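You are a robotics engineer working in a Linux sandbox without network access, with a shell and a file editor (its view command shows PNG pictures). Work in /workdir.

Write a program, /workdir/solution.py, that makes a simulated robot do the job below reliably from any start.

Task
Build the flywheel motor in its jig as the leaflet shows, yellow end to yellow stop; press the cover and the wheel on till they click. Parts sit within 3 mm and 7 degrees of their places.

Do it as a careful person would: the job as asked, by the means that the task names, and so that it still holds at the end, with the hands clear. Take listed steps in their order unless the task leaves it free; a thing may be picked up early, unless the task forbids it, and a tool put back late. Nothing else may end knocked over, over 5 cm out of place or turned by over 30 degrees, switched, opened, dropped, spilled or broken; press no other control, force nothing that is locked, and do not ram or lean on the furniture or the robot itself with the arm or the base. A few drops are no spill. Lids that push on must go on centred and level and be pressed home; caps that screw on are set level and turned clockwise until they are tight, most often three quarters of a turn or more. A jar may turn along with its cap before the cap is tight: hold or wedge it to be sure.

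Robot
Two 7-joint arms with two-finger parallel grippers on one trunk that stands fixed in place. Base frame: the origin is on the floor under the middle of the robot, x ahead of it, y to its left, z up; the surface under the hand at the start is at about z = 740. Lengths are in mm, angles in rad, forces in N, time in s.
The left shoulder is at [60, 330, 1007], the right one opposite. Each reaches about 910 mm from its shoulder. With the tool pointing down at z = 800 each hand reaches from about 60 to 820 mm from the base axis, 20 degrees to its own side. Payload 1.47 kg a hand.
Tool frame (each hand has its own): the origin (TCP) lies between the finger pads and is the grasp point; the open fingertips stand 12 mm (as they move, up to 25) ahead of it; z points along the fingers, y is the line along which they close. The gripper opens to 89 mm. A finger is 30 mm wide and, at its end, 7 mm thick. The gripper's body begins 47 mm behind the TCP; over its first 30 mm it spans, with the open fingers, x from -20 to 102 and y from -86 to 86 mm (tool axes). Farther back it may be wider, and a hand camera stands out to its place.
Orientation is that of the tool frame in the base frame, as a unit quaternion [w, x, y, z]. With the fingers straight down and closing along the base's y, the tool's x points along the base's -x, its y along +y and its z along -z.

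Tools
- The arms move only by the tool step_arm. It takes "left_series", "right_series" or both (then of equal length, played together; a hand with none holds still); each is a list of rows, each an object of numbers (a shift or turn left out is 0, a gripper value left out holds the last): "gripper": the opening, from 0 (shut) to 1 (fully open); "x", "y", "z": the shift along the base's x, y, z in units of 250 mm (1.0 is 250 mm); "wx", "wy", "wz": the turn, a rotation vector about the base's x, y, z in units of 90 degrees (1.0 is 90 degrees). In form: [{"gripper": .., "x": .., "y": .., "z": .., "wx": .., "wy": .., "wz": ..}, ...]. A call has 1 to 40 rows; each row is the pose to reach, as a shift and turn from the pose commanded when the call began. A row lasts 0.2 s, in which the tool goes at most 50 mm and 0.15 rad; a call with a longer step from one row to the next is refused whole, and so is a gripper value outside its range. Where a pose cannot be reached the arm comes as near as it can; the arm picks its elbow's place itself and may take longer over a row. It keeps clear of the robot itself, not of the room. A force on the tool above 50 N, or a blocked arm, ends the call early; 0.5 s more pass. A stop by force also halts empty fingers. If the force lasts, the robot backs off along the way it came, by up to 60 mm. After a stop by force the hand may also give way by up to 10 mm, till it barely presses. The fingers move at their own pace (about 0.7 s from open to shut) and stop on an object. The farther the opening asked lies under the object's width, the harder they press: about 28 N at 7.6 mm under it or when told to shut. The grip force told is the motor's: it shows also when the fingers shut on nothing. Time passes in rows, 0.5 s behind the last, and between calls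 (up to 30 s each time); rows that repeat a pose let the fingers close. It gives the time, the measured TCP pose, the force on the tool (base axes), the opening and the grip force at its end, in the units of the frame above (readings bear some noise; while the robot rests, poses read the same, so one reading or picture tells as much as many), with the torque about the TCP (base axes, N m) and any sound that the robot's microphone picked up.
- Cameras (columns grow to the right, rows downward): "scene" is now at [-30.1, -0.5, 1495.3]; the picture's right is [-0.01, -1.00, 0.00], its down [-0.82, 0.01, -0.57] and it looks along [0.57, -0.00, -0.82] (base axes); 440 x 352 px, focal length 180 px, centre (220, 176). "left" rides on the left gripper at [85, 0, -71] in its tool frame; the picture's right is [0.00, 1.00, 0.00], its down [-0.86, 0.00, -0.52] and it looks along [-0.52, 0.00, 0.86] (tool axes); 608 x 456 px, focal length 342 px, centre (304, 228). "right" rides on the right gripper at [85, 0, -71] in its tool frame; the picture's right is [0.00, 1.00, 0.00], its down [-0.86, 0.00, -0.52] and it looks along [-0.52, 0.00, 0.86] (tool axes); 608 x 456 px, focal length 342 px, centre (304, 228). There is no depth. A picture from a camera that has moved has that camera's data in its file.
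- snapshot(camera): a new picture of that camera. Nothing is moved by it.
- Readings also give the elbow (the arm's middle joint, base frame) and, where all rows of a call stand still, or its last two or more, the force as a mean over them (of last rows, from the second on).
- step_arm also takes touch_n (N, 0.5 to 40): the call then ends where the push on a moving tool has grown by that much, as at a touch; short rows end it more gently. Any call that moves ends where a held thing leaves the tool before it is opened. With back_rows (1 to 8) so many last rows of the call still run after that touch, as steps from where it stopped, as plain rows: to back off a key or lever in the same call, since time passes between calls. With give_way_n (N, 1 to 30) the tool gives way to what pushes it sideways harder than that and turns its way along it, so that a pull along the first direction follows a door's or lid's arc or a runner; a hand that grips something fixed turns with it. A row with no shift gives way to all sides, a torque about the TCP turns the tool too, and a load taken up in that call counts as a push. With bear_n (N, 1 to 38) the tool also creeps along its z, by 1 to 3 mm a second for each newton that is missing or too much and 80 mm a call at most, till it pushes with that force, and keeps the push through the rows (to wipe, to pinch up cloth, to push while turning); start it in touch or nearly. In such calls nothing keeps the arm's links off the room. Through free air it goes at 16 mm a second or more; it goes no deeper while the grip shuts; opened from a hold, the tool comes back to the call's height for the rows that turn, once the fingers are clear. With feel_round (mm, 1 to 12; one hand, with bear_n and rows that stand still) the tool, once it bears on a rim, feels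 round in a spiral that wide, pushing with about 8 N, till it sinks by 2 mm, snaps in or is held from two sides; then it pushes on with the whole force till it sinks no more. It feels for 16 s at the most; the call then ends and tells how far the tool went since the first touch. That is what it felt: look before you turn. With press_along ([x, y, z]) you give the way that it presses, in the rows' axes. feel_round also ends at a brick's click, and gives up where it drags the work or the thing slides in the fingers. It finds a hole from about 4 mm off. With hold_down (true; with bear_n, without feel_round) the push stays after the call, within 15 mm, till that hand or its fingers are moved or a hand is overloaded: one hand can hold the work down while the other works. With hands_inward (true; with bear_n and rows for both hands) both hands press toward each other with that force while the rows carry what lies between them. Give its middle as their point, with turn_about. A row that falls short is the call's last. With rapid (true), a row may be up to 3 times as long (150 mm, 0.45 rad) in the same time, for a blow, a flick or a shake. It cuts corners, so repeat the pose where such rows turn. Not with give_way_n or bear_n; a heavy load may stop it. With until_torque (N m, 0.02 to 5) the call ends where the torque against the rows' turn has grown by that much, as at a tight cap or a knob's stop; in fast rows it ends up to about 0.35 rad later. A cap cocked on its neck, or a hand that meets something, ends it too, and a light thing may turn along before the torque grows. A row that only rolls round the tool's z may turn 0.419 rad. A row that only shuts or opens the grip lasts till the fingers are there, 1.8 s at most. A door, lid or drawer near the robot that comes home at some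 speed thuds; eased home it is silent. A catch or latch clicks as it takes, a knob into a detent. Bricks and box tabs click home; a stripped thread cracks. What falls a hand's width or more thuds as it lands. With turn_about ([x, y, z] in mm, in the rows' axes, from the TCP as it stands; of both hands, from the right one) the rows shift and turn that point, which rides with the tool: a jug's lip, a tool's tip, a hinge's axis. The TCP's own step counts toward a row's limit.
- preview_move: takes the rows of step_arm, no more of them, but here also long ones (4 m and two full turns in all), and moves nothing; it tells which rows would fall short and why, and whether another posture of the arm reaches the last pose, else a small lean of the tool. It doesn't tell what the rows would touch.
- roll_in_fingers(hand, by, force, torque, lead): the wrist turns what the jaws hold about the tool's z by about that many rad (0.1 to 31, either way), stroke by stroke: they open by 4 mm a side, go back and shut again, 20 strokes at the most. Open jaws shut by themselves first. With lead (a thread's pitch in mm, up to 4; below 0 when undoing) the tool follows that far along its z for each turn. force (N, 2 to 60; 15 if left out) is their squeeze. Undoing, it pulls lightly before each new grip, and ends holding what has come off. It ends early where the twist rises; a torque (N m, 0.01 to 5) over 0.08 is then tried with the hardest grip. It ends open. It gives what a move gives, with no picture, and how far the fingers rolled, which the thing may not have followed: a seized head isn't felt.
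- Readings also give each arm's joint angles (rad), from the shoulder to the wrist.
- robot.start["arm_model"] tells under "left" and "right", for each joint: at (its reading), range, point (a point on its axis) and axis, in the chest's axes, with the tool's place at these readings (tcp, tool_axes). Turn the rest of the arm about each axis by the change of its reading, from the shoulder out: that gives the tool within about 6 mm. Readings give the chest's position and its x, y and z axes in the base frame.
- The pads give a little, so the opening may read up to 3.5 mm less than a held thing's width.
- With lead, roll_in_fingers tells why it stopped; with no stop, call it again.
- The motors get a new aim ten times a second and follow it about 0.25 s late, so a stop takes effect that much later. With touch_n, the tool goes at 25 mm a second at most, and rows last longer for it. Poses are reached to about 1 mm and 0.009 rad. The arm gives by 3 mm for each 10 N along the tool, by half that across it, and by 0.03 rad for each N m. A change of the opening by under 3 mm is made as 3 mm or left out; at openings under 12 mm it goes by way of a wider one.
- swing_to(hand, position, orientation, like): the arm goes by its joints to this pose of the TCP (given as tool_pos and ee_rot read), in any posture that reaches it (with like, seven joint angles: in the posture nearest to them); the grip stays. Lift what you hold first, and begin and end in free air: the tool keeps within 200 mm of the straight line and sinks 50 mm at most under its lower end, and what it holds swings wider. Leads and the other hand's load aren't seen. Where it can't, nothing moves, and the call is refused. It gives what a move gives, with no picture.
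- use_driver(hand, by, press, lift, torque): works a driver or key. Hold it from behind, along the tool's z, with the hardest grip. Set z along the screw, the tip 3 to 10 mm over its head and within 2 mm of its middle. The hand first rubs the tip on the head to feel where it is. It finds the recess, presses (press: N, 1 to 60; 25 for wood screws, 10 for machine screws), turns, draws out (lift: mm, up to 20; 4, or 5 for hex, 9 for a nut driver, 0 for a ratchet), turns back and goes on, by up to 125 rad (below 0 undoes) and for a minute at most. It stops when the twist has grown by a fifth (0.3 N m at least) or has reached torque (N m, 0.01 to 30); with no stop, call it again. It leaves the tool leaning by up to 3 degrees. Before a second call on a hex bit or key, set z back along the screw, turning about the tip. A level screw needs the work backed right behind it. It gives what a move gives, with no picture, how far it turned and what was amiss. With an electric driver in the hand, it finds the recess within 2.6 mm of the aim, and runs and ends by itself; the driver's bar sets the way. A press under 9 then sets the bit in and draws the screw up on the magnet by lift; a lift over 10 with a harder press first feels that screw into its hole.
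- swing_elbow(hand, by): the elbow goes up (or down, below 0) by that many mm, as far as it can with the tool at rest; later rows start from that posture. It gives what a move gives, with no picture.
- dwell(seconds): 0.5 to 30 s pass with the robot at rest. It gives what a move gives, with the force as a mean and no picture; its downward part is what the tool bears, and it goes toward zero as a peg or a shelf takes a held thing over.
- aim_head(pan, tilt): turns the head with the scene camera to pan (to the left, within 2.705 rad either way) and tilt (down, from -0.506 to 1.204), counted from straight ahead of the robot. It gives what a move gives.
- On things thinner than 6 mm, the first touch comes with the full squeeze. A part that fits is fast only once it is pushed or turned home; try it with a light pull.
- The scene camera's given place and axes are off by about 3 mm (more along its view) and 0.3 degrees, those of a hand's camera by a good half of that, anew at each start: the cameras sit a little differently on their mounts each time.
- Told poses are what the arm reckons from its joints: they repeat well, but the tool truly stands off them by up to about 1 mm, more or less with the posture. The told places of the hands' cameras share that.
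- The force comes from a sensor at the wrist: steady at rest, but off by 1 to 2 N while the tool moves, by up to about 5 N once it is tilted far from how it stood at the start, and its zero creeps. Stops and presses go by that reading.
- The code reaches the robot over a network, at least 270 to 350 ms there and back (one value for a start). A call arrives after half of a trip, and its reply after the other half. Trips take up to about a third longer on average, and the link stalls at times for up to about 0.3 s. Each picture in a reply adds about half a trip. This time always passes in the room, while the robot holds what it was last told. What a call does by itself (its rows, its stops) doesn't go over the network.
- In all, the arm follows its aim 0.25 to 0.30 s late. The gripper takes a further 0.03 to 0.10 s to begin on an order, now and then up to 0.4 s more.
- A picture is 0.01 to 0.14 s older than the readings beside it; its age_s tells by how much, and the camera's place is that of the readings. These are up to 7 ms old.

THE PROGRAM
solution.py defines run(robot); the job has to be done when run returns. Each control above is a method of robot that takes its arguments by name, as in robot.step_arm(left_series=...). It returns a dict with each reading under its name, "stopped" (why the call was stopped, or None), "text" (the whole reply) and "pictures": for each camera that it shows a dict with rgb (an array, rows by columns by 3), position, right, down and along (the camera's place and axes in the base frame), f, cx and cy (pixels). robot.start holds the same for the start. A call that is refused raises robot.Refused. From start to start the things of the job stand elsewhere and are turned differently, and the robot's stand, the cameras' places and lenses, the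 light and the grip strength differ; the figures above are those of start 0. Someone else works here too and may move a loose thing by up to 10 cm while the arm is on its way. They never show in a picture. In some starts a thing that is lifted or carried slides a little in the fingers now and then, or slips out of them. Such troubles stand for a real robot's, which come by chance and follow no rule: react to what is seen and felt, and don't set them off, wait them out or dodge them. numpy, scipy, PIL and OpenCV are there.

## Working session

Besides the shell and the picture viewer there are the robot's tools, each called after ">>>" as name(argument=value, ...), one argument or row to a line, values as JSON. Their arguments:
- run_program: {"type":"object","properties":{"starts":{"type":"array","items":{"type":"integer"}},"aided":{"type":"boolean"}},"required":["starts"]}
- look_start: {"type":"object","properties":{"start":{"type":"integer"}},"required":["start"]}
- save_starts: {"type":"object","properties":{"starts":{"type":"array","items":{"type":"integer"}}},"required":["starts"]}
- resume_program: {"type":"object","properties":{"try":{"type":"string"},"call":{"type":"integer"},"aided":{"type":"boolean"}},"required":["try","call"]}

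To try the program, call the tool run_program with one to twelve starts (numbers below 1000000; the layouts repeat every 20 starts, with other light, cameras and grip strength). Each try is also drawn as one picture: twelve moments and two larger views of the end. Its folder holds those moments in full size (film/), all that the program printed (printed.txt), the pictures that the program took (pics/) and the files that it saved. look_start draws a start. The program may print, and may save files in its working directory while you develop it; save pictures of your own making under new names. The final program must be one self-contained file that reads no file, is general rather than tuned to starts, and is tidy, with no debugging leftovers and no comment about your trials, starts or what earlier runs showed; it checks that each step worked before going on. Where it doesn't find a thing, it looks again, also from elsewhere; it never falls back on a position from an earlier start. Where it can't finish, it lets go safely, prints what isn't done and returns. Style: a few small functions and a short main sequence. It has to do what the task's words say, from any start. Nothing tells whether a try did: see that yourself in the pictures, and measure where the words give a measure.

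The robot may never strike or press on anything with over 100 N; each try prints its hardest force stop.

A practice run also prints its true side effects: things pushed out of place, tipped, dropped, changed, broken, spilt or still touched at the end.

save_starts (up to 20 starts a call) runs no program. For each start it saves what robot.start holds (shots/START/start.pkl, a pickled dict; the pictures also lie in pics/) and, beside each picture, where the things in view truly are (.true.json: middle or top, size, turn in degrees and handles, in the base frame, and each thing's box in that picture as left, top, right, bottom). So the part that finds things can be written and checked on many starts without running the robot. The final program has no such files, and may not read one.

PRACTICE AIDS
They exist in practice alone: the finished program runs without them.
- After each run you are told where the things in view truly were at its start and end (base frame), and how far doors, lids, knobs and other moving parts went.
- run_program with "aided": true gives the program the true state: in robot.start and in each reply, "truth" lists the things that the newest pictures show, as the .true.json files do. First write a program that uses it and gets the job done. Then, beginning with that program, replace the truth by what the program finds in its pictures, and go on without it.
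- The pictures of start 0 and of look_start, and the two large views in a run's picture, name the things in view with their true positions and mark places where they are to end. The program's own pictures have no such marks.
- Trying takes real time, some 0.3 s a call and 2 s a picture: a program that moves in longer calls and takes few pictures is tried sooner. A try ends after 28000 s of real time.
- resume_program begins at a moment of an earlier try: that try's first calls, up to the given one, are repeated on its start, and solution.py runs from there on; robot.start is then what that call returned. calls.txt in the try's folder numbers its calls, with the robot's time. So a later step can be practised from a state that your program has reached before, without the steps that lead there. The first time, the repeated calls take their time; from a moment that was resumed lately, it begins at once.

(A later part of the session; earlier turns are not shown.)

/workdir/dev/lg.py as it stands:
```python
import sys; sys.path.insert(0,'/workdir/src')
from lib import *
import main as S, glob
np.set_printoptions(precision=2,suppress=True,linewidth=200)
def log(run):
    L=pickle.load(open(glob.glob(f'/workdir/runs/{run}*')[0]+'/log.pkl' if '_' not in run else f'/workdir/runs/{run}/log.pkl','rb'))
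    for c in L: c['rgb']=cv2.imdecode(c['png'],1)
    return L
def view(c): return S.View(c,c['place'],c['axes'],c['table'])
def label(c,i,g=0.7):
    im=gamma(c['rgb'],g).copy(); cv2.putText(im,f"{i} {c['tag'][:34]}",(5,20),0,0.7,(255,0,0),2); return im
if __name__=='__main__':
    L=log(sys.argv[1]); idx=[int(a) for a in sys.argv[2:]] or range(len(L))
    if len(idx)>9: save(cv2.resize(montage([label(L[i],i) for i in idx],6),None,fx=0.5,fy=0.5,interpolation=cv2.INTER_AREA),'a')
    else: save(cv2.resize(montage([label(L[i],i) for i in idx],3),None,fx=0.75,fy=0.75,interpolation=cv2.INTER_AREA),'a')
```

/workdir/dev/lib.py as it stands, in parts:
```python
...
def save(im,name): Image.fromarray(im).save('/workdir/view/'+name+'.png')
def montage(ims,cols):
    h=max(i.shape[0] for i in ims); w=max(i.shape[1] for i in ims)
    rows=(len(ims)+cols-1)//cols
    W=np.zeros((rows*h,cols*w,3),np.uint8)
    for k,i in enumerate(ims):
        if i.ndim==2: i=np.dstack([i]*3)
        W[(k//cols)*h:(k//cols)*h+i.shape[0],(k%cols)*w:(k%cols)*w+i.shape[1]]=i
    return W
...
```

```bash
cd /workdir; cat > dev/p.sh <<'E'
#!/bin/bash
f=/workdir/runs/$1/dbg.txt; [ -f $f ] || f=/workdir/runs/$1/printed.txt
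grep -v camera_mount $f | sed -E "s/; the commanded pose is now the measured one//; s/stopped in row ([0-9]+) \((left|right) hand\):/r\1/; s/\{'touch_n': ([0-9]+)\}/t\1/; s/ +/ /g; s/<mount//"
E
dev/p.sh 013_start0 | grep -E " r " | head -4 | cut -c1-400; echo; dev/p.sh 013_start6 | grep -E "^ ?[0-9]+ " | head -24 | cut -c1-330; grep -i -m3 -E "short|reach" runs/013_start0/calls.txt | cut -c1-400;  head -3 runs/013_start0/calls.txt | cut -c1-600
```

```text
 2 r :travel<park to [ 420 -300 1180] yaw -45.0 err [-0.3 0.2 0.7] F [0.1, -0.2, 0.3] op 88.8 q 1.1,-0.5,-0.7,1.7,-0.3,1.8,-2.0 el [-434 1286] 
 56 r :travel<survey_case to [549.7 9.5 850. ] yaw -89.8 err [-0.8 -0.4 -0.6] F [-0.3, 0.0, -0.1] op 88.8 q 1.1,0.6,-0.6,1.6,0.4,1.0,-1.2 el [-162 1219] 
 57 r :travel<survey_case to [549.7 9.5 830. ] yaw -89.8 err [-0.7 -0.2 0.5] F [0.1, 0.0, 0.2] op 88.8 q 1.1,0.6,-0.6,1.6,0.4,1.0,-1.2 el [-158 1214] 
 58 r flywheel:level<travel<search to [549.7 9.5 850. ] yaw -89.8 err [-0.8 0.5 -0.1] F [-0.1, -0.1, 0.1] op 88.8 q 1.1,0.6,-0.6,1.6,0.4,1.0,-1.2 el [-160 1219] 

 2 r :travel<park to [ 420 -300 1180] yaw -45.0 err [-0.1 -0.1 0. ] F [-0.2, -0.1, 0.1] op 88.8 q 1.3,-0.6,-0.8,1.7,-0.4,1.8,-1.8 el [-467 1271] 
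 6 l :travel<survey_jig<find_jig to [546. 40. 850.] yaw 90.0 err [ 0.2 0.5 -0.3] F [-0.4, 0.2, 0.2] op 88.8 q 0.7,0.5,-0.2,1.8,0.1,0.9,-1.1 el [ 222 1248] 
 9 l case:travel<search to [ 580.1 209.9 1040. ] yaw 90.0 err [-0.4 -0.5 -0.7] F [-0.1, 0.2, -0.2] op 88.8 q 0.5,0.2,-0.3,1.6,0.1,1.4,-1.4 el [ 293 1285] 
 11 l case:travel<search to [ 480.1 209.9 1040. ] yaw 90.0 err [-0.6 -0.4 0.1] F [-0.3, 0.0, 0.4] op 88.8 q 0.6,-0.2,-0.3,2.0,-0.0,1.3,-1.3 el [ 338 1304] 
 15 l case:travel<hover to [554.1 303.9 850. ] yaw 170.0 err [-0. 0.8 0. ] F [0.3, 0.4, 0.6] op 88.8 q 0.5,0.3,-0.5,2.1,0.2,0.8,-0.2 el [ 294 1278] 
 17 l case:travel<hover to [554.1 303.9 800. ] yaw 170.0 err [ 0.4 0.1 -0.5] F [0.0, 0.3, 0.3] op 88.8 q 0.5,0.4,-0.4,2.1,0.2,0.7,-0.3 el [ 283 1264] 
 19 l case:level<travel<survey_jig to [554.1 303.9 850. ] yaw 170.0 err [-0.2 0.1 0.6] F [0.1, 0.3, 0.6] op 88.8 q 0.5,0.3,-0.4,2.1,0.1,0.8,-0.2 el [ 295 1278] 
 22 l case:travel<survey_jig to [550.1 79.9 850. ] yaw 270.1 err [-0. -0. 0.5] F [-0.2, 0.2, 0.2] op 88.8 q 1.0,0.5,-0.6,1.9,0.3,0.9,1.8 el [ 206 1250] 
 27 l case:travel<hover to [558. 304.8 850. ] yaw 170.6 err [-0.4 -0.7 -0.1] F [-0.4, -0.1, -0.1] op 88.8 q 0.4,0.3,-0.4,2.1,0.1,0.8,-0.2 el [ 296 1277] 
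 28 l case:travel<hover to [558. 304.8 800. ] yaw 170.6 err [-0.5 -0.1 -0.8] F [-0.3, 0.0, 0.4] op 88.8 q 0.5,0.4,-0.4,2.1,0.2,0.7,-0.3 el [ 282 1262] 
 30 l case:pick to [558.1 304.5 800. ] yaw 170.6 err [-0.4 0.4 -0.3] F [-0.4, -0.1, 0.4] op 70.8 q 0.5,0.4,-0.4,2.1,0.2,0.7,-0.3 el [ 283 1263] 
 34 l case:level<pick to [558.1 304.5 763.8] yaw 170.6 err [-0.3 -0.1 0.4] F [-0.3, 0.0, 0.4] op 70.8 q 0.4,0.5,-0.4,2.1,0.3,0.6,-0.3 el [ 276 1249] t5 
 36 l case:grip<pick to [558.1 304.5 763.8] yaw 170.6 err [-0.3 -0.1 0.7] F [-0.3, 0.1, 0.5] op 54.0 q 0.4,0.5,-0.4,2.1,0.3,0.6,-0.3 el [ 277 1249] 
 38 l case:level<carry to [558.1 304.5 814.3] yaw 170.6 err [0. 0.3 0.4] F [-0.6, -0.2, -0.2] op 54.0 q 0.5,0.3,-0.4,2.1,0.2,0.7,-0.3 el [ 286 1267] 
 42 l case:carry to [550.5 65.4 814.3] yaw 269.7 err [-0.2 0.2 -0.6] F [-0.2, 0.5, 0.0] op 54.0 q 1.0,0.6,-0.6,1.8,0.4,0.9,1.8 el [ 182 1232] 
 48 l case:level<lower to [550.5 65.4 782.3] yaw 269.7 err [ 0.1 -0.1 -0.3] F [-0.3, 0.1, -0.3] op 54.0 q 1.0,0.6,-0.6,1.9,0.4,0.8,1.8 el [ 173 1220] t4 
 50 l case:grip to [550.5 65.4 782.3] yaw 269.7 err [ 0.1 0. -0.2] F [-0.5, 0.3, 0.2] op 64.0 q 1.0,0.6,-0.6,1.9,0.4,0.8,1.8 el [ 173 1220] 
 51 l :level<travel<park to [550.5 65.4 850. ] yaw 269.7 err [-0.5 -0.1 -0.5] F [-0.2, 0.0, -0.4] op 64.0 q 1.0,0.5,-0.6,1.8,0.3,0.9,1.8 el [ 193 1244] 
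 58 l :travel<park to [ 420 300 1180] yaw 45.0 err [ 0.5 0.1 -0.1] F [-0.6, -0.1, -0.2] op 88.8 q 1.2,-0.5,-0.7,1.7,-0.4,1.8,-1.9 el [ 447 1281] 
 61 r :travel<survey_case to [550.4 60.5 850. ] yaw -89.9 err [ 0.2 -0.2 -0.2] F [-0.1, -0.1, 0.3] op 88.8 q 1.2,0.8,-0.8,1.4,0.6,1.1,-1.2 el [-119 1183] 
 62 r :travel<survey_case to [550.4 60.5 830. ] yaw -89.9 err [ 0.1 -0.3 -0.5] F [0.2, 0.0, 0.0] op 88.8 q 1.2,0.8,-0.8,1.5,0.6,1.1,-1.2 el [-116 1177] 
 64 r flywheel:level<travel<search to [550.4 60.5 850. ] yaw -89.9 err [-0. -0.4 -0.3] F [-0.2, -0.1, -0.1] op 88.8 q 1.2,0.8,-0.8,1.4,0.6,1.1,-1.2 el [-121 1184] 
 66 r flywheel:travel<search to [ 580.1 -90.1 1040. ] yaw -90.0 err [-0.3 0.4 0.1] F [-0.3, 0.2, -0.2] op 88.8 q 1.1,0.5,-1.0,1.4,0.4,1.5,-1.4 el [-199 1251] 
 68 r flywheel:travel<search to [ 480.1 -90.1 1040. ] yaw -90.0 err [-0.3 0.3 -0.4] F [-0.1, 0.1, 0.2] op 88.8 q 1.6,0.0,-1.1,1.8,0.0,1.3,-1.1 el [-296 1299] 
1 2.0 s step_arm
2 5.5 s step_arm
3 5.8 s snapshot
```

```bash
cd /workdir; dev/p.sh 013_start0 | grep -E "^ ?[0-9]+ r " | sed -n 4,9p | cut -c1-300; echo; dev/p.sh 013_start6 | grep -E "^ ?[0-9]+ r " | sed -n 6,10p | cut -c1-300; for s in 3 6; do echo $s; dev/p.sh 013_start$s | grep -E "fit_boxes|in_hand case" | head -14; done; cd dev; python - <<'E'
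from lg import *
L=log('013_start6'); L3=log('013_start3')
f=lambda L,t:[i for i,c in enumerate(L) if t in c['tag']]
print(f(L,'case:in_hand'),f(L,'survey_case'),f(L3,'case:in_hand'),f(L3,'survey_case'))
ims=[label(L[i],i) for i in f(L,'case:in_hand')+f(L,'survey_case')[:1]+[3]]+[label(L3[f(L3,'survey_case')[0]],3)]
save(cv2.resize(montage(ims,3),None,fx=0.75,fy=0.75,interpolation=cv2.INTER_AREA),'a')
E
```

```text
 58 r flywheel:level<travel<search to [549.7 9.5 850. ] yaw -89.8 err [-0.8 0.5 -0.1] F [-0.1, -0.1, 0.1] op 88.8 q 1.1,0.6,-0.6,1.6,0.4,1.0,-1.2 el [-160 1219] 
 60 r flywheel:travel<search to [ 580.2 -141. 1040. ] yaw -90.0 err [-0.7 0.1 0. ] F [-0.1, 0.2, -0.1] op 88.8 q 1.0,0.3,-0.7,1.5,0.2,1.4,-1.4 el [-242 1271] 
 62 r flywheel:travel<search to [ 480.2 -141. 1040. ] yaw -90.0 err [-0.7 0.2 0.6] F [0.0, 0.1, 0.3] op 88.8 q 1.1,-0.1,-0.7,1.9,-0.1,1.3,-1.1 el [-329 1302] 
 66 r flywheel:travel<hover to [ 752.2 -151. 850. ] yaw -90.0 err [-0.7 1.1 1.6] F [-0.3, 0.7, 1.3] op 88.8 q 0.4,1.2,-0.5,0.6,0.5,1.4,-1.4 el [-239 1075] 
 68 r flywheel:travel<hover to [ 752.2 -151. 800. ] yaw -90.0 err [ 0.4 -0.6 1.4] F [-1.1, 0.0, 1.0] op 88.8 q 0.4,1.2,-0.5,0.7,0.5,1.3,-1.5 el [-232 1067] 
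 70 r flywheel:level<travel<search to [ 752.2 -151. 850. ] yaw -90.0 err [-0.4 -0.6 0.4] F [0.0, -0.2, 0.3] op 88.8 q 0.4,1.2,-0.5,0.6,0.5,1.4,-1.4 el [-240 1076] 

 68 r flywheel:travel<search to [ 480.1 -90.1 1040. ] yaw -90.0 err [-0.3 0.3 -0.4] F [-0.1, 0.1, 0.2] op 88.8 q 1.6,0.0,-1.1,1.8,0.0,1.3,-1.1 el [-296 1299] 
 72 r flywheel:travel<hover to [ 762.1 -130.1 850. ] yaw -90.0 err [-14.1 1.3 9.5] F [-0.2, 0.2, -0.1] op 88.8 q 0.4,1.3,-0.6,0.3,0.6,1.6,-1.4 el [-254 1038] ['right hand out of reach, approached as far as the arm can: row 8 (row 8: the arm is stretched; short by 17.0 mm and 0.0 rad)']
 73 r flywheel:travel<hover to [ 762.1 -130.1 800. ] yaw -90.0 err [-13.9 0.2 8.7] F [-1.3, -0.8, 1.5] op 89.2 q 0.5,1.2,-0.6,0.7,0.6,1.4,-1.5 el [-219 1066] 
 75 r flywheel:pick to [ 777.1 -125.7 800. ] yaw -90.0 err [-22.3 -2.3 8.7] F [0.1, 0.0, 0.1] op 27.6 q 0.4,1.4,-0.5,0.4,0.5,1.5,-1.4 el [-246 1026] ['right hand out of reach, approached as far as the arm can: row 1 (row 1: the arm is stretched; short by 9.0 mm and 0.0 rad)']
 78 r flywheel:level<pick to [ 777.1 -125.7 775.7] yaw -90.0 err [-22.6 -2.4 8.7] F [-0.1, 0.1, 0.4] op 27.6 q 0.4,1.3,-0.3,0.5,0.3,1.3,-1.4 el [-238 1040] t5 
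3
 fit_boxes jig [600. 9.63 740. 90.18] 0.0 0.994
 fit_boxes jig [600. 9.63 740. 270.18] 0.0 0.994
 fit_boxes case [539.8 304.07 740. 155.58] 0.0 0.651
 fit_boxes case [539.8 304.07 740. 155.57] 0.0 0.648
 fit_boxes jig [600.01 10.28 740. 90.2 ] 0.0 0.805
 fit_boxes jig [600.01 10.28 740. 270.2 ] 0.0 0.805
 fit_boxes case [539.53 303.98 740. 155.56] 0.0 0.651
 fit_boxes case [539.53 303.98 740. 155.56] 0.0 0.651
 fit_boxes case [536.69 304.79 731.61 155.55] 4.376 0.554
 in_hand case [ 2.83 0.08 -32.2 -0.01]
 fit_boxes case [539.11 304.04 787.36 155.69] 0.178 0.671
 in_hand case [ -0.12 0.01 -24.44 0.13]
 fit_boxes case [599.36 12.07 781.84 270.08] 0.755 0.723
 in_hand case [ 1.12 -0.94 -30.26 -0.13]
6
 fit_boxes jig [550.13 59.91 740. 90.08] 0.0 0.975
 fit_boxes jig [550.13 59.91 740. 270.08] 0.0 0.975
 fit_boxes case [558.02 304.84 740. 170.62] 0.0 0.643
 fit_boxes case [558.02 304.82 740. 170.6 ] 0.0 0.649
 fit_boxes jig [550.43 60.51 740. 89.97] 0.0 0.895
 fit_boxes jig [550.43 60.51 740. 269.97] 0.0 0.895
 fit_boxes case [558.09 304.53 740. 170.57] 0.0 0.618
 fit_boxes case [558.09 304.54 740. 170.57] 0.0 0.614
 fit_boxes case [552.99 305.2 730.21 170.82] 5.401 0.6
 in_hand case [ 4.88 -0. -34.3 0.25]
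 fit_boxes case [557.37 304.94 790.3 170.68] 0.258 0.71
 in_hand case [ 0.74 -0.02 -24.4 0.12]
 fit_boxes case [550.04 66. 797.2 269.49] 2.878 0.522
 in_hand case [ -0.4 -0.26 -16.5 -0.23]
[6, 7, 8] [9] [6, 7, 8] [9]
```

View /workdir/view/a.png

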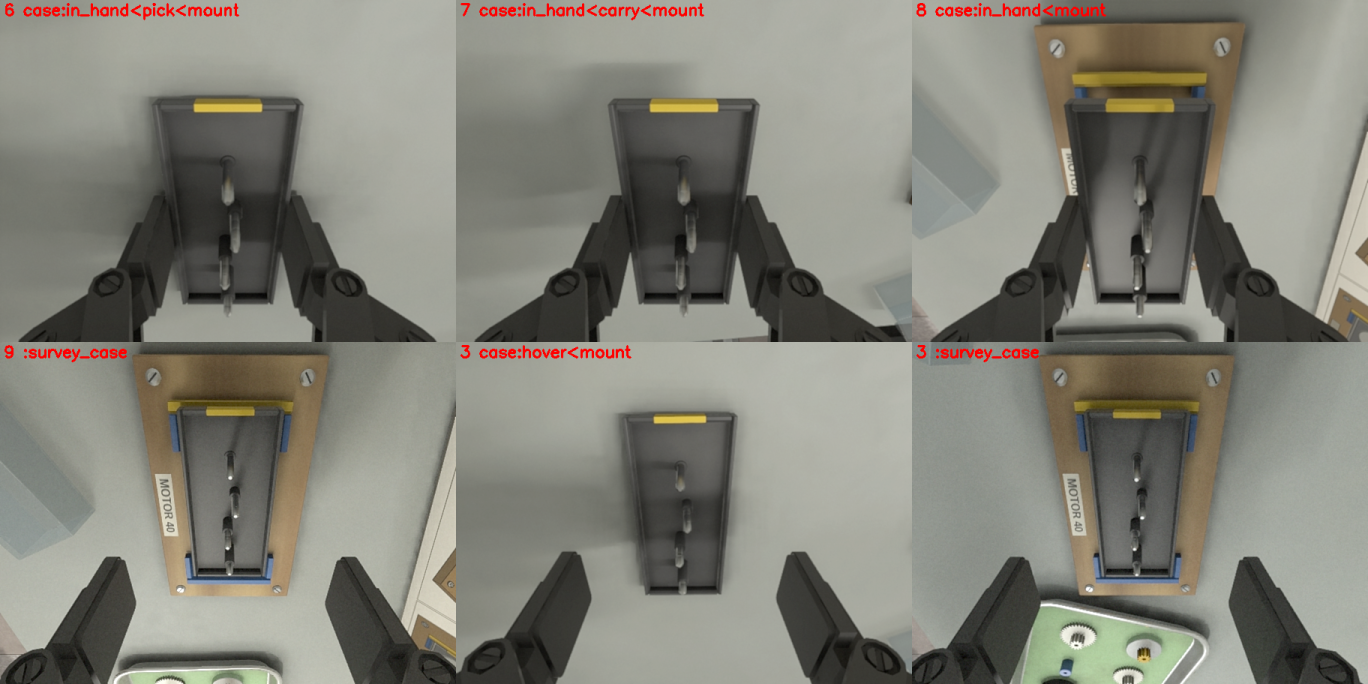

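```bash
cd /workdir; ls; ls dev src; cat src/main.py
```

```text
dev
pics
runs
shots
solution.py
src
start0
view
dev:
arm.py
cal.py
geo.py
lg.py
lib.py
p.sh
segs.npy
show.py
t1.py
t10.py
t11.py
t12.py
t13.py
t14.py
t15.py
t16.py
t2.py
t3.py
t4.py
t5.py
t6.py
t7.py
t8.py
t9.py

src:
build.sh
debug.py
main.py
see.py
"""Builds the flywheel motor in its jig: case, flywheel, gears, collar, cover, wheel.

Lengths are in mm and yaws in degrees. A pose is [x, y, z, yaw], with z at the thing's underside.
The jig, the case and the cover have their x along their length, away from the yellow end.
"""
from collections import namedtuple

import cv2
import numpy as np
from scipy.ndimage import map_coordinates
from scipy.optimize import least_squares
from scipy.spatial.transform import Rotation

# ---------------------------------------------------------------- the things

TABLE, MAT, PLATE = 740.0, 744.0, 750.0
PINS = [(-33.8, 0.0), (-11.2, 3.1), (11.3, -1.2), (33.9, 0.0)]
ATTEMPTS = 6

# kind: what it looks like; rest: the level it lies on; grip: the fingertips' height on it;
# width: where it is gripped; seat: its place in the case; clear: the level it is carried at.
Part = namedtuple("Part", "name kind side rest grip width seat clear snaps")
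PARTS = [
    Part("case", "case", "left", TABLE, 1.5, 54, (0, 0, 0), 780, False),
    Part("flywheel", "flywheel", "right", MAT, 6.5, 11, (*PINS[0], 3.6), 789, False),
    Part("first gear", "gear", "right", MAT, 5.5, 11, (*PINS[1], 10.9), 789, False),
    Part("second gear", "gear", "right", MAT, 5.5, 11, (*PINS[2], 16.2), 789, False),
    Part("drive gear", "drive gear", "right", MAT, 11, 8, (*PINS[3], 20.8), 789, False),
    Part("collar", "collar", "right", MAT, 4, 12, (*PINS[0], 18.8), 804, False),
    Part("cover", "cover", "left", TABLE, 12, 47, (0, 0, 3.0), 804, True),
    Part("wheel", "wheel", "right", MAT, 2, 46, (*PINS[3], 36.5), 804, True),
]
HEIGHTS = {"cover": 32, "wheel": 15}

# A patch of one tint: its height on the thing, its size (a diameter, or length and width) and
# the widths of the bands inside and outside its edge that are compared.
Patch = namedtuple("Patch", "tint height size inside outside")
LOOKS = {
    "jig": [Patch("wood", 10, (175, 99), 18, 12)],
    "case": [Patch("dark", 7, (120, 54), 27, 14)],
    "cover": [Patch("haze", 20, (116, 52), 26, 14)],
    "flywheel": [Patch("yellow", 12, 13, 7, 10)],
    "gear": [Patch("white", 4, 34, 9, 7), Patch("plain", 12, 12, 6, 0)],
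    "drive gear": [Patch("red", 4, 34, 17, 7)],
    "collar": [Patch("blue", 8, 14, 7, 6)],
    "wheel": [Patch("yellow", 15, 27, 14, 8), Patch("dark", 15, 44, 7, 0)],
}
# What gives a round part's axis exactly, also between the fingers.
MARKS = {
    "flywheel": Patch("shade", 15, 4.2, 2.1, 1.6),
    "gear": Patch("shade", 13, 4.2, 2.1, 1.6),
    "drive gear": Patch("red", 2, 35, 3, 3),
    "collar": Patch("shade", 12, 4.2, 2.1, 1.6),
    "wheel": Patch("yellow", 15, 27, 2, 2),
}


def box(length, width, low, high, x=0.0):
    return np.array([[x + i * length / 2, j * width / 2, z] for i in (-1, 1) for j in (-1, 1) for z in (low, high)])


# The boxes whose outlines give an oblong thing's pose exactly.
BOXES = {
    "jig": [("warm", box(175, 98.7, 0, 10))],
    "case": [("shade", box(119.4, 53.8, 0, 9)), ("warm", box(3, 24, 9, 9.3, x=-58.4))],
    "cover": [("cool", box(113, 47, 0, 32))],
}

# Where the yellow stop, the yellow end and the cover's hole are: x, height and half the width.
ENDS = {"jig": (-63, 16, 20), "case": (-58.4, 9, 10), "cover": (PINS[3][0], 32, 3)}

# Each tint is a function of the logs of red/green, blue/green and brightness, less the table's.
TINTS = {
    "wood": lambda r, b, l: np.clip((r - b - 0.15) / 0.25, 0, 1),
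    "dark": lambda r, b, l: np.clip((-l - 0.2) / 0.45, 0, 1),
    "haze": lambda r, b, l: 1.7 * np.clip(np.minimum((b - r + 0.03) / 0.13, (l + 0.7) / 0.2), 0, 1),
    "yellow": lambda r, b, l: np.clip(np.minimum((r - b - 0.3) / 0.3, (0.6 - r) / 0.15), 0, 1),
    "white": lambda r, b, l: np.clip((l + r + b) / 0.45, -1.5, 1.5),
    "plain": lambda r, b, l: np.clip((0.5 - abs(r - b)) / 0.3, 0, 1),
    "red": lambda r, b, l: np.clip((r - 0.3) / 0.3, 0, 1),
    "blue": lambda r, b, l: np.clip((b - r - 0.15) / 0.35, 0, 1),
    "shade": lambda r, b, l: -2 * np.exp(l / 2),
    "warm": lambda r, b, l: r - b,
    "cool": lambda r, b, l: b - r,
}

# ---------------------------------------------------------------- the hand and its camera, in tool axes

DOWN = Rotation.from_euler("y", 180, degrees=True)
CAMERA_PLACE = np.array([85.0, 0.0, -70.0])
CAMERA_AXES = np.array([[0, 1, 0], [-0.8559, 0, -0.5172], [-0.5172, 0, 0.8559]])
OPEN = 89.0
# The outline of one open finger, and the part of the picture that it fills.
FINGER_EDGES = np.array([
    [[15, -52.16, -1], [15, -52.13, 9]], [[15, -51, 11.4], [15, -46.8, 11.39]],
    [[9.7, -44.4, 11.2], [-9, -44.4, 11.13]], [[-14.1, -44.4, 6.5], [-14.15, -44.4, -14]],
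    [[10, -56.86, -15], [10, -56.76, -2.5]]])
FINGER_PIXELS = np.array([[115, 272], [160, 272], [190, 345], [150, 456], [0, 456], [0, 400]])


class Trouble(Exception):
    """The job cannot go on."""


def turn(yaw):
    return Rotation.from_euler("z", yaw, degrees=True)


def placed(pose, points):
    return pose[:3] + turn(pose[3]).apply(points)


def apart(a, b):
    return np.hypot(*(a[:2] - b[:2]))


def fingertip(opening):
    """How far the fingertips stand ahead of the TCP."""
    return np.sqrt(55 ** 2 - (opening / 2 - 9) ** 2) - 29.7


# ---------------------------------------------------------------- seeing

class View:
    """A picture with its camera's place and axes (rows: right, down, along)."""

    def __init__(self, picture, place, axes, table_colour=None):
        self.place, self.axes = np.array(place, float), np.array(axes, float)
        self.f, self.centre = picture["f"], np.array([picture["cx"], picture["cy"]]) - 0.5
        red, green, blue = cv2.split(np.log(cv2.GaussianBlur(np.float32(picture["rgb"]), (0, 0), 0.8) + 8))
        self.colours = np.dstack([red - green, blue - green, green])
        if table_colour is None:
            table_colour = np.nanmedian(self.plan(self.colours, [520, 0], TABLE, 250, 4), (0, 1))
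        self.table_colour = table_colour
        self.colours -= table_colour

    def project(self, points):
        seen = (points - self.place) @ self.axes.T
        return self.centre + self.f * seen[..., :2] / np.maximum(seen[..., 2:], 1)

    def tint(self, name):
        return TINTS[name](*cv2.split(self.colours))

    def hide(self, pixels):
        cv2.fillConvexPoly(self.colours, cv2.convexHull(np.int32(pixels)), (np.nan,) * 3)

    def plan(self, image, middle, z, reach, cell):
        """The image laid on the level z, indexed [x, y] round middle; NaN where it is not seen."""
        steps = np.arange(-round(reach / cell), round(reach / cell) + 1) * cell
        points = np.stack(np.meshgrid(middle[0] + steps, middle[1] + steps, z, indexing="ij"), -1)
        pixels = np.float32(self.project(points[:, :, 0]))
        return cv2.remap(image, pixels, None, cv2.INTER_LINEAR, borderValue=(np.nan,) * 3)


def sample(image, pixels):
    return map_coordinates(image, [pixels[..., 1], pixels[..., 0]], order=1, mode="nearest")


def bands(patch, yaw, cell):
    """Averaging kernels for the band inside a patch's edge and for the band outside it."""
    n = int((np.linalg.norm(patch.size) / 2 + patch.outside) / cell) + 1
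    x, y = np.mgrid[-n:n + 1, -n:n + 1] * cell
    if np.isscalar(patch.size):
        beyond = np.hypot(x, y) - patch.size / 2
    else:
        own = (x + 1j * y) * np.exp(-1j * np.radians(yaw))
        beyond = np.maximum(abs(own.real) - patch.size[0] / 2, abs(own.imag) - patch.size[1] / 2)
    for low, high in (-patch.inside, 0), (0, patch.outside):
        band = np.clip((beyond - low) / cell + 0.5, 0, 1) - np.clip((beyond - high) / cell + 0.5, 0, 1)
        yield np.float32(band / max(band.sum(), 1))


def match(views, patches, near, reach, cell):
    """The pose within reach of near at which all views show all patches best, and its score."""
    span = reach + max(np.linalg.norm(p.size) / 2 + p.outside for p in patches)
    plans = [(p, v.plan(v.tint(p.tint), near, near[2] + p.height, span, cell)) for p in patches for v in views]
    n = len(plans[0][1]) // 2
    offsets = np.mgrid[-n:n + 1, -n:n + 1] * cell
    pose, best = None, -np.inf
    for yaw in [0] if np.isscalar(patches[0].size) else range(0, 180, 5):
        score = np.where(np.hypot(*offsets) <= reach, np.inf, -9)
        for patch, plan in plans:
            inner, outer = bands(patch, yaw, cell)
            score = np.minimum(score, cv2.filter2D(np.nan_to_num(plan, nan=-1), -1, inner)
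                               - cv2.filter2D(np.nan_to_num(plan, nan=1), -1, outer))
        i, j = np.unravel_index(score.argmax(), score.shape)
        if score[i, j] > best:
            pose, best = np.r_[near[:2] + offsets[:, i, j], near[2], yaw], score[i, j]
    return pose, best


def edge_points(view, edges):
    """Points along edges (n x 2 x 3), and the picture's direction to the left of the edge at each."""
    points, normals = [], []
    for start, end in edges:
        du, dv = view.project(end) - view.project(start)
        count = int(np.clip(np.hypot(du, dv) / 3, 1, 40))
        points.append(start + (end - start) * (np.arange(count)[:, None] + 0.5) / count)
        normals.append(np.tile([dv, -du] / np.hypot(du, dv), (count, 1)))
    return np.concatenate(points), np.concatenate(normals)


def steepest_fall(image, pixels, normals, reach):
    """How far along each normal the image falls most steeply."""
    steps = np.arange(-reach - 1, reach + 1.1, 0.5)
    profile = sample(image, pixels[:, None] + normals[:, None] * steps[:, None])
    fall = np.nan_to_num(profile[:, :-2] - profile[:, 2:])
    k, rows = fall[:, 1:-1].argmax(1) + 1, np.arange(len(fall))
    before, peak, after = fall[rows, k - 1], fall[rows, k], fall[rows, k + 1]
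    return steps[k + 1] + 0.5 * np.clip(0.5 * (after - before) / np.maximum(2 * peak - before - after, 1e-6), -1, 1)


def fit_edges(view, outlines, pivot, slack):
    """Shifts and turns outlines (tint, edges) about pivot onto the picture's edges.

    slack is the expected size of the three shifts and turns (rad). Returns these, and the
    share of the outlines that was seen.
    """
    images = [view.tint(tint) for tint, _ in outlines]
    points, normals = zip(*(edge_points(view, edges) for _, edges in outlines))
    owner = np.concatenate([np.full(len(p), k) for k, p in enumerate(points)])
    points, normals, scale = np.concatenate(points), np.concatenate(normals), np.r_[slack, 0.5]

    def pixels(change):
        motion = change * scale
        moved = pivot + motion[:3] + Rotation.from_rotvec(motion[3:6]).apply(points - pivot)
        return view.project(moved) + normals * motion[6]

    def misfit(change):
        return np.r_[((pixels(change) - found) * normals).sum(1), 0.3 * change]

    change = np.zeros(7)
    for reach in 16, 8, 3, 2:
        found = pixels(change)
        for k, image in enumerate(images):
            own = owner == k
            found[own] += normals[own] * steepest_fall(image, found[own], normals[own], reach)[:, None]
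        change = least_squares(misfit, change, loss="cauchy", f_scale=reach / 6).x
    return (change * scale)[:6], np.mean(abs(misfit(change)[:-7]) < 0.7)


def fit_boxes(view, kind, pose, slack=(3, 3, 0, 0, 0, 0.05)):
    """An oblong thing's exact pose, its tilt, and the share of its outline that was seen."""
    outlines = []
    for tint, corners in BOXES[kind]:
        corners = placed(pose, corners)
        hull = corners[cv2.convexHull(np.float32(view.project(corners)), returnPoints=False).ravel()]
        outlines.append((tint, np.stack([hull, np.roll(hull, -1, 0)], 1)))
    motion, share = fit_edges(view, outlines, pose[:3], slack)
    return pose + [*motion[:3], np.degrees(motion[5])], np.degrees(np.hypot(*motion[3:5])), share


def camera_mount(picture):
    """The hand camera's place and axes, from how it sees the open fingers, and the share seen."""
    view = View(picture, CAMERA_PLACE, CAMERA_AXES, table_colour=np.float32([0, 0, 5]))
    edges = np.concatenate([FINGER_EDGES, FINGER_EDGES[:, ::-1] * [1, -1, 1]])
    return fit_edges(view, [("shade", edges)], CAMERA_PLACE, [3, 3, 3, 0.003, 0.003, 0.003])


def right_way_round(view, kind, pose):
    """The pose, turned round if its yellow end or its hole says so; None if that is unclear."""
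    x, z, half_width = ENDS[kind]
    spot = np.mgrid[x - 1:x + 1:3j, -half_width:half_width:15j, z:z:1j].reshape(3, -1).T
    warm, poses, contrasts = view.tint("warm"), [pose, pose + [0, 0, 0, 180]], []
    for trial in poses:
        before, on, behind = (sample(warm, view.project(placed(trial, spot + [dx, 0, 0]))).mean() for dx in (-9, 0, 9))
        contrasts.append(on - (before + behind) / 2)
    return poses[np.argmax(contrasts)] if np.ptp(contrasts) > 0.025 else None


def measure(view, kind, near):
    """The exact pose of a thing that is expected near a pose, or None if it is not there."""
    pose, score = match([view], LOOKS[kind], near, 25, 2 if kind in BOXES else 1)
    if score < 0.4:
        return None
    if kind in MARKS:
        return match([view], [MARKS[kind]], pose, 3, 0.2)[0]
    pose = right_way_round(view, kind, fit_boxes(view, kind, pose)[0])
    if pose is None:
        return None
    pose, _, share = fit_boxes(view, kind, pose)
    return pose if share > 0.5 else None


# ---------------------------------------------------------------- moving

class Hand:
    """One arm with its tool pointing down. Its yaw is the direction in which its camera looks."""

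    def __init__(self, robot, side):
        self.robot, self.side, self.reply = robot, side, robot.start
        self.sign = 1 if side == "left" else -1
        self.aim, self.aim_rotation, self.yaw = self.place, self.rotation, 0.0
        self.mounts, self.table_colour = [], None
        self.table_colour = self.view(robot.start["pictures"][side]).table_colour

    @property
    def place(self):
        return np.array(self.reply[self.side + "_tool_pos"], float)

    @property
    def rotation(self):
        return Rotation.from_quat(np.roll(self.reply[self.side + "_ee_rot"], -1))

    @property
    def opening(self):
        return self.reply[self.side + "_opening"]

    def view(self, picture):
        if self.opening > OPEN - 1 and len(self.mounts) < 7:
            mount, share = camera_mount(picture)
            if share > 0.9:
                self.mounts.append(mount)
        mount = np.median(self.mounts, 0) if self.mounts else np.zeros(6)
        twist = Rotation.from_rotvec(mount[3:]).inv()
        place = self.place + self.rotation.apply(CAMERA_PLACE - twist.apply(mount[:3]))
        return View(picture, place, (self.rotation * twist).apply(CAMERA_AXES), self.table_colour)

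    def look(self):
        return self.view(self.robot.snapshot(camera=self.side)["pictures"][self.side])

    def move(self, to, yaw=None, opening=None, step=45, **limits):
        """Goes straight to a place; returns whether it got there without a stop."""
        to, yaw = np.array(to, float), self.yaw if yaw is None else yaw
        way = to - self.aim
        count = int(np.clip(np.ceil(max(np.linalg.norm(way) / step, abs(yaw - self.yaw) / 7.5)), 1, 40))
        rows = []
        for share in np.arange(1, count + 1) / count:
            rotation = turn(self.yaw + share * (yaw - self.yaw)) * DOWN
            values = np.r_[share * way / 250, (rotation * self.aim_rotation.inv()).as_rotvec() / (np.pi / 2)]
            rows.append(dict(zip(("x", "y", "z", "wx", "wy", "wz"), values.tolist())))
            if opening is not None:
                rows[-1]["gripper"] = min(opening / OPEN, 1.0)
        self.reply = self.robot.step_arm(**{self.side + "_series": rows}, **limits)
        self.aim, self.aim_rotation, self.yaw = to, rotation, yaw
        stopped = self.reply["stopped"]
        if stopped and "row's line" in stopped:
            self.aim = to + way * ((self.place - to) @ way) / (way @ way)
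        elif stopped:
            self.aim, self.aim_rotation = self.place, self.rotation
            self.yaw = self.wound((self.aim_rotation * DOWN.inv()).as_rotvec(degrees=True)[2])
        return not stopped

    def level(self, z, **how):
        return self.move([*self.aim[:2], z], **how)

    def grip(self, opening):
        self.move(self.aim, opening=opening)

    def travel(self, to, yaw=None, opening=None):
        """Goes to a place with the empty hand, above everything on the table."""
        high = max(to[2], 850)
        if self.aim[2] < 840:
            self.level(850)
        if not (self.move([*to[:2], high], yaw, opening) and (high == to[2] or self.move(to, step=20))):
            raise Trouble(f"the {self.side} arm was stopped on its way")

    def park(self):
        self.travel([420, 300 * self.sign, 1180], 45 * self.sign, OPEN)

    def wound(self, yaw):
        """The same yaw, counted the way that this wrist turns."""
        return self.sign * ((self.sign * yaw + 40) % 360 - 40)

    def holds(self, part):
        return abs(self.opening - part.width) < 3

    def wrist_yaw(self, pose):
        """The yaw along an oblong thing that keeps the wrist in its range."""
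        least = np.degrees(np.arctan2(pose[1] - 330, pose[0] - 60)) + 20
        return least + (pose[3] - least) % 180


# ---------------------------------------------------------------- the steps

def find_jig(robot, hand):
    picture = robot.start["pictures"]["scene"]
    scene = View(picture, picture["position"], [picture[axis] for axis in ("right", "down", "along")])
    pose, score = match([scene], LOOKS["jig"], np.array([530, 0, TABLE]), 220, 4)
    if score < 0.4:
        raise Trouble("the jig is not to be seen")
    pose = survey_jig(hand, pose, hand.wrist_yaw(pose))
    return pose


def survey_jig(hand, jig, yaw):
    for back, z in (20, 850), (35, 880), (10, 900):
        hand.travel(placed(np.r_[jig[:2], 0, yaw], [-back, 0, z]), yaw, OPEN)
        pose = measure(hand.look(), "jig", jig)
        if pose is not None:
            return pose
    raise Trouble("the jig cannot be made out")


def survey_case(hand, case, yaw):
    for back, z in (0, 830), (15, 850), (25, 880):
        hand.travel(placed(np.r_[case[:2], 0, yaw], [-back, 0, z]), yaw, OPEN)
        pose, _, share = fit_boxes(hand.look(), "case", case)
        if share > 0.5 and apart(pose, case) < 3:
            return pose
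    raise Trouble("the case is not seen in the jig")


def search(hand, part, jig):
    """A loose part's rough pose. Two views must agree, so that what the leaflet pictures does not count."""
    for dx, dy, z in (30, 150, 1040), (0, 0, 1040), (-40, -70, 1000), (60, 260, 1000):
        x, y = jig[0] + dx, max(jig[1] * hand.sign + dy, -100) * hand.sign
        views = []
        for back in 0, 100:
            hand.travel([x - back, y, z], 90 * hand.sign, OPEN)
            views.append(hand.look())
            views[-1].hide(FINGER_PIXELS)
            views[-1].hide([608, 0] + FINGER_PIXELS * [-1, 1])
            views[-1].hide(views[-1].project(placed(jig, box(120, 54, 10, 50))))
        middle = np.array([x - 30, y + 170 * hand.sign, part.rest])
        pose, score = match(views, LOOKS[part.kind], middle, 330, 4 if part.kind in BOXES else 2)
        if score > 0.5:
            return pose
    raise Trouble(f"the {part.name} is not to be found")


def hover(hand, part, pose):
    """Looks at a part from just above it; gives its exact pose, or None if it is gone."""
    yaw = hand.wrist_yaw(pose) if part.kind in BOXES else -90
    hand.travel([*pose[:2], 800], yaw, OPEN)
    return measure(hand.look(), part.kind, pose)


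def in_hand(hand, part, expected):
    """The held part's pose from the tool as it is seen now, or None if it is not seen there."""
    tool = np.r_[hand.place, hand.yaw]
    near = np.r_[placed(tool, expected[:3]), hand.yaw + expected[3]]
    if part.kind in MARKS:
        pose, score = match([hand.look()], [MARKS[part.kind]], near, 4, 0.2)
    else:
        pose, tilt, score = fit_boxes(hand.look(), part.kind, near, (2, 1, 2, 0.01, 0.03, 0.02))
    return np.r_[turn(-hand.yaw).apply(pose[:3] - hand.place), pose[3] - hand.yaw if part.kind in BOXES else 0]


def pick(hand, part, pose):
    """Grips a part; gives its pose from the tool, or None."""
    yaw = hand.wrist_yaw(pose) if part.kind in BOXES else hand.yaw
    hand.move([*pose[:2], hand.aim[2]], yaw, part.width + 17)
    if not hand.level(pose[2] + part.grip + fingertip(part.width), step=3, touch_n=5):
        return None
    hand.grip(0)
    if not hand.holds(part):
        hand.grip(part.width + 17)
        return None
    return in_hand(hand, part, np.array([0, 0, pose[2] - hand.place[2], pose[3] - yaw]))


def carry(hand, part, held, target):
    """Brings a held part over the pose target; gives the tool's height for it to be there."""
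    yaw = hand.wound(target[3] - held[3])
    goal = target[:3] - turn(yaw).apply(held[:3])
    high = part.clear - held[2]
    if hand.aim[2] < high - 1:
        hand.level(high, step=10)
    if hand.holds(part):
        in_hand(hand, part, held)
        hand.move([*goal[:2], high], yaw, step=25)
    return goal[2]


def lower(hand, z):
    """Lowers the hand till it touches; tells whether that was at the height z."""
    hand.level(z - 2, step=1.5, touch_n=4)
    if hand.aim[2] > z + 2.5:
        hand.level(z - 2, step=1, touch_n=9)
    return hand.place[2] < z + 3


def press(hand, part, seat):
    """Presses a part home with the shut fingertips; tells whether it snapped in."""
    top = seat[2] + HEIGHTS[part.kind] + fingertip(0)
    hand.level(top + 25, step=10)
    hand.move([*seat[:2], top + 25], opening=0)
    hand.level(top + 6, step=10)
    heard = False
    for force in 5, 15, 25, 35:
        hand.level(top - 25, step=1, touch_n=force)
        heard = "snap" in hand.reply["text"]
        if heard:
            break
    hand.level(top + 25, step=10)
    return heard


def mount(hand, part, jig, case):
    for attempt in range(ATTEMPTS):
        pose = hover(hand, part, search(hand, part, jig))
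        if pose is not None and part.kind in BOXES:
            yaw = hand.wound(jig[3] + hand.wrist_yaw(pose) - pose[3])
            case = survey_case(hand, case, yaw) if part.kind == "cover" else survey_jig(hand, jig, yaw) + [0, 0, 10, 0]
            pose = hover(hand, part, pose)
        held = None if pose is None else pick(hand, part, pose)
        if held is None:
            continue
        origin = np.r_[placed(np.r_[hand.place, hand.yaw], held[:3]), hand.yaw + held[3]]
        seat = np.r_[placed(case, part.seat), case[3]]
        z = carry(hand, part, held, seat)
        if not hand.holds(part):
            continue
        now = in_hand(hand, part, held)
        if (part.kind in BOXES or apart(now, held) < 1) and lower(hand, z):
            hand.grip(part.width + 10)
            if part.snaps and not press(hand, part, seat[:3]):
                raise Trouble(f"the {part.name} did not click")
            return case
        z = carry(hand, part, held, origin)
        if hand.holds(part):
            lower(hand, z)
            hand.grip(part.width + 14)
    raise Trouble(f"the {part.name} did not go on")


def run(robot):
    hands = {side: Hand(robot, side) for side in ("left", "right")}
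    try:
        hands["right"].park()
        jig = find_jig(robot, hands["left"])
        case, last = jig + [0, 0, 10, 0], hands["left"]
        for part in PARTS:
            hand = hands[part.side]
            if hand is not last:
                last.park()
            last = hand
            if part.side == "right":
                case = survey_case(hand, case, (jig[3] + 180) % 360 - 180)
            case = mount(hand, part, jig, case)
        survey_case(hand, case, (jig[3] + 180) % 360 - 180)
        hand.park()
    except Trouble as trouble:
        print("Not done:", trouble)
```

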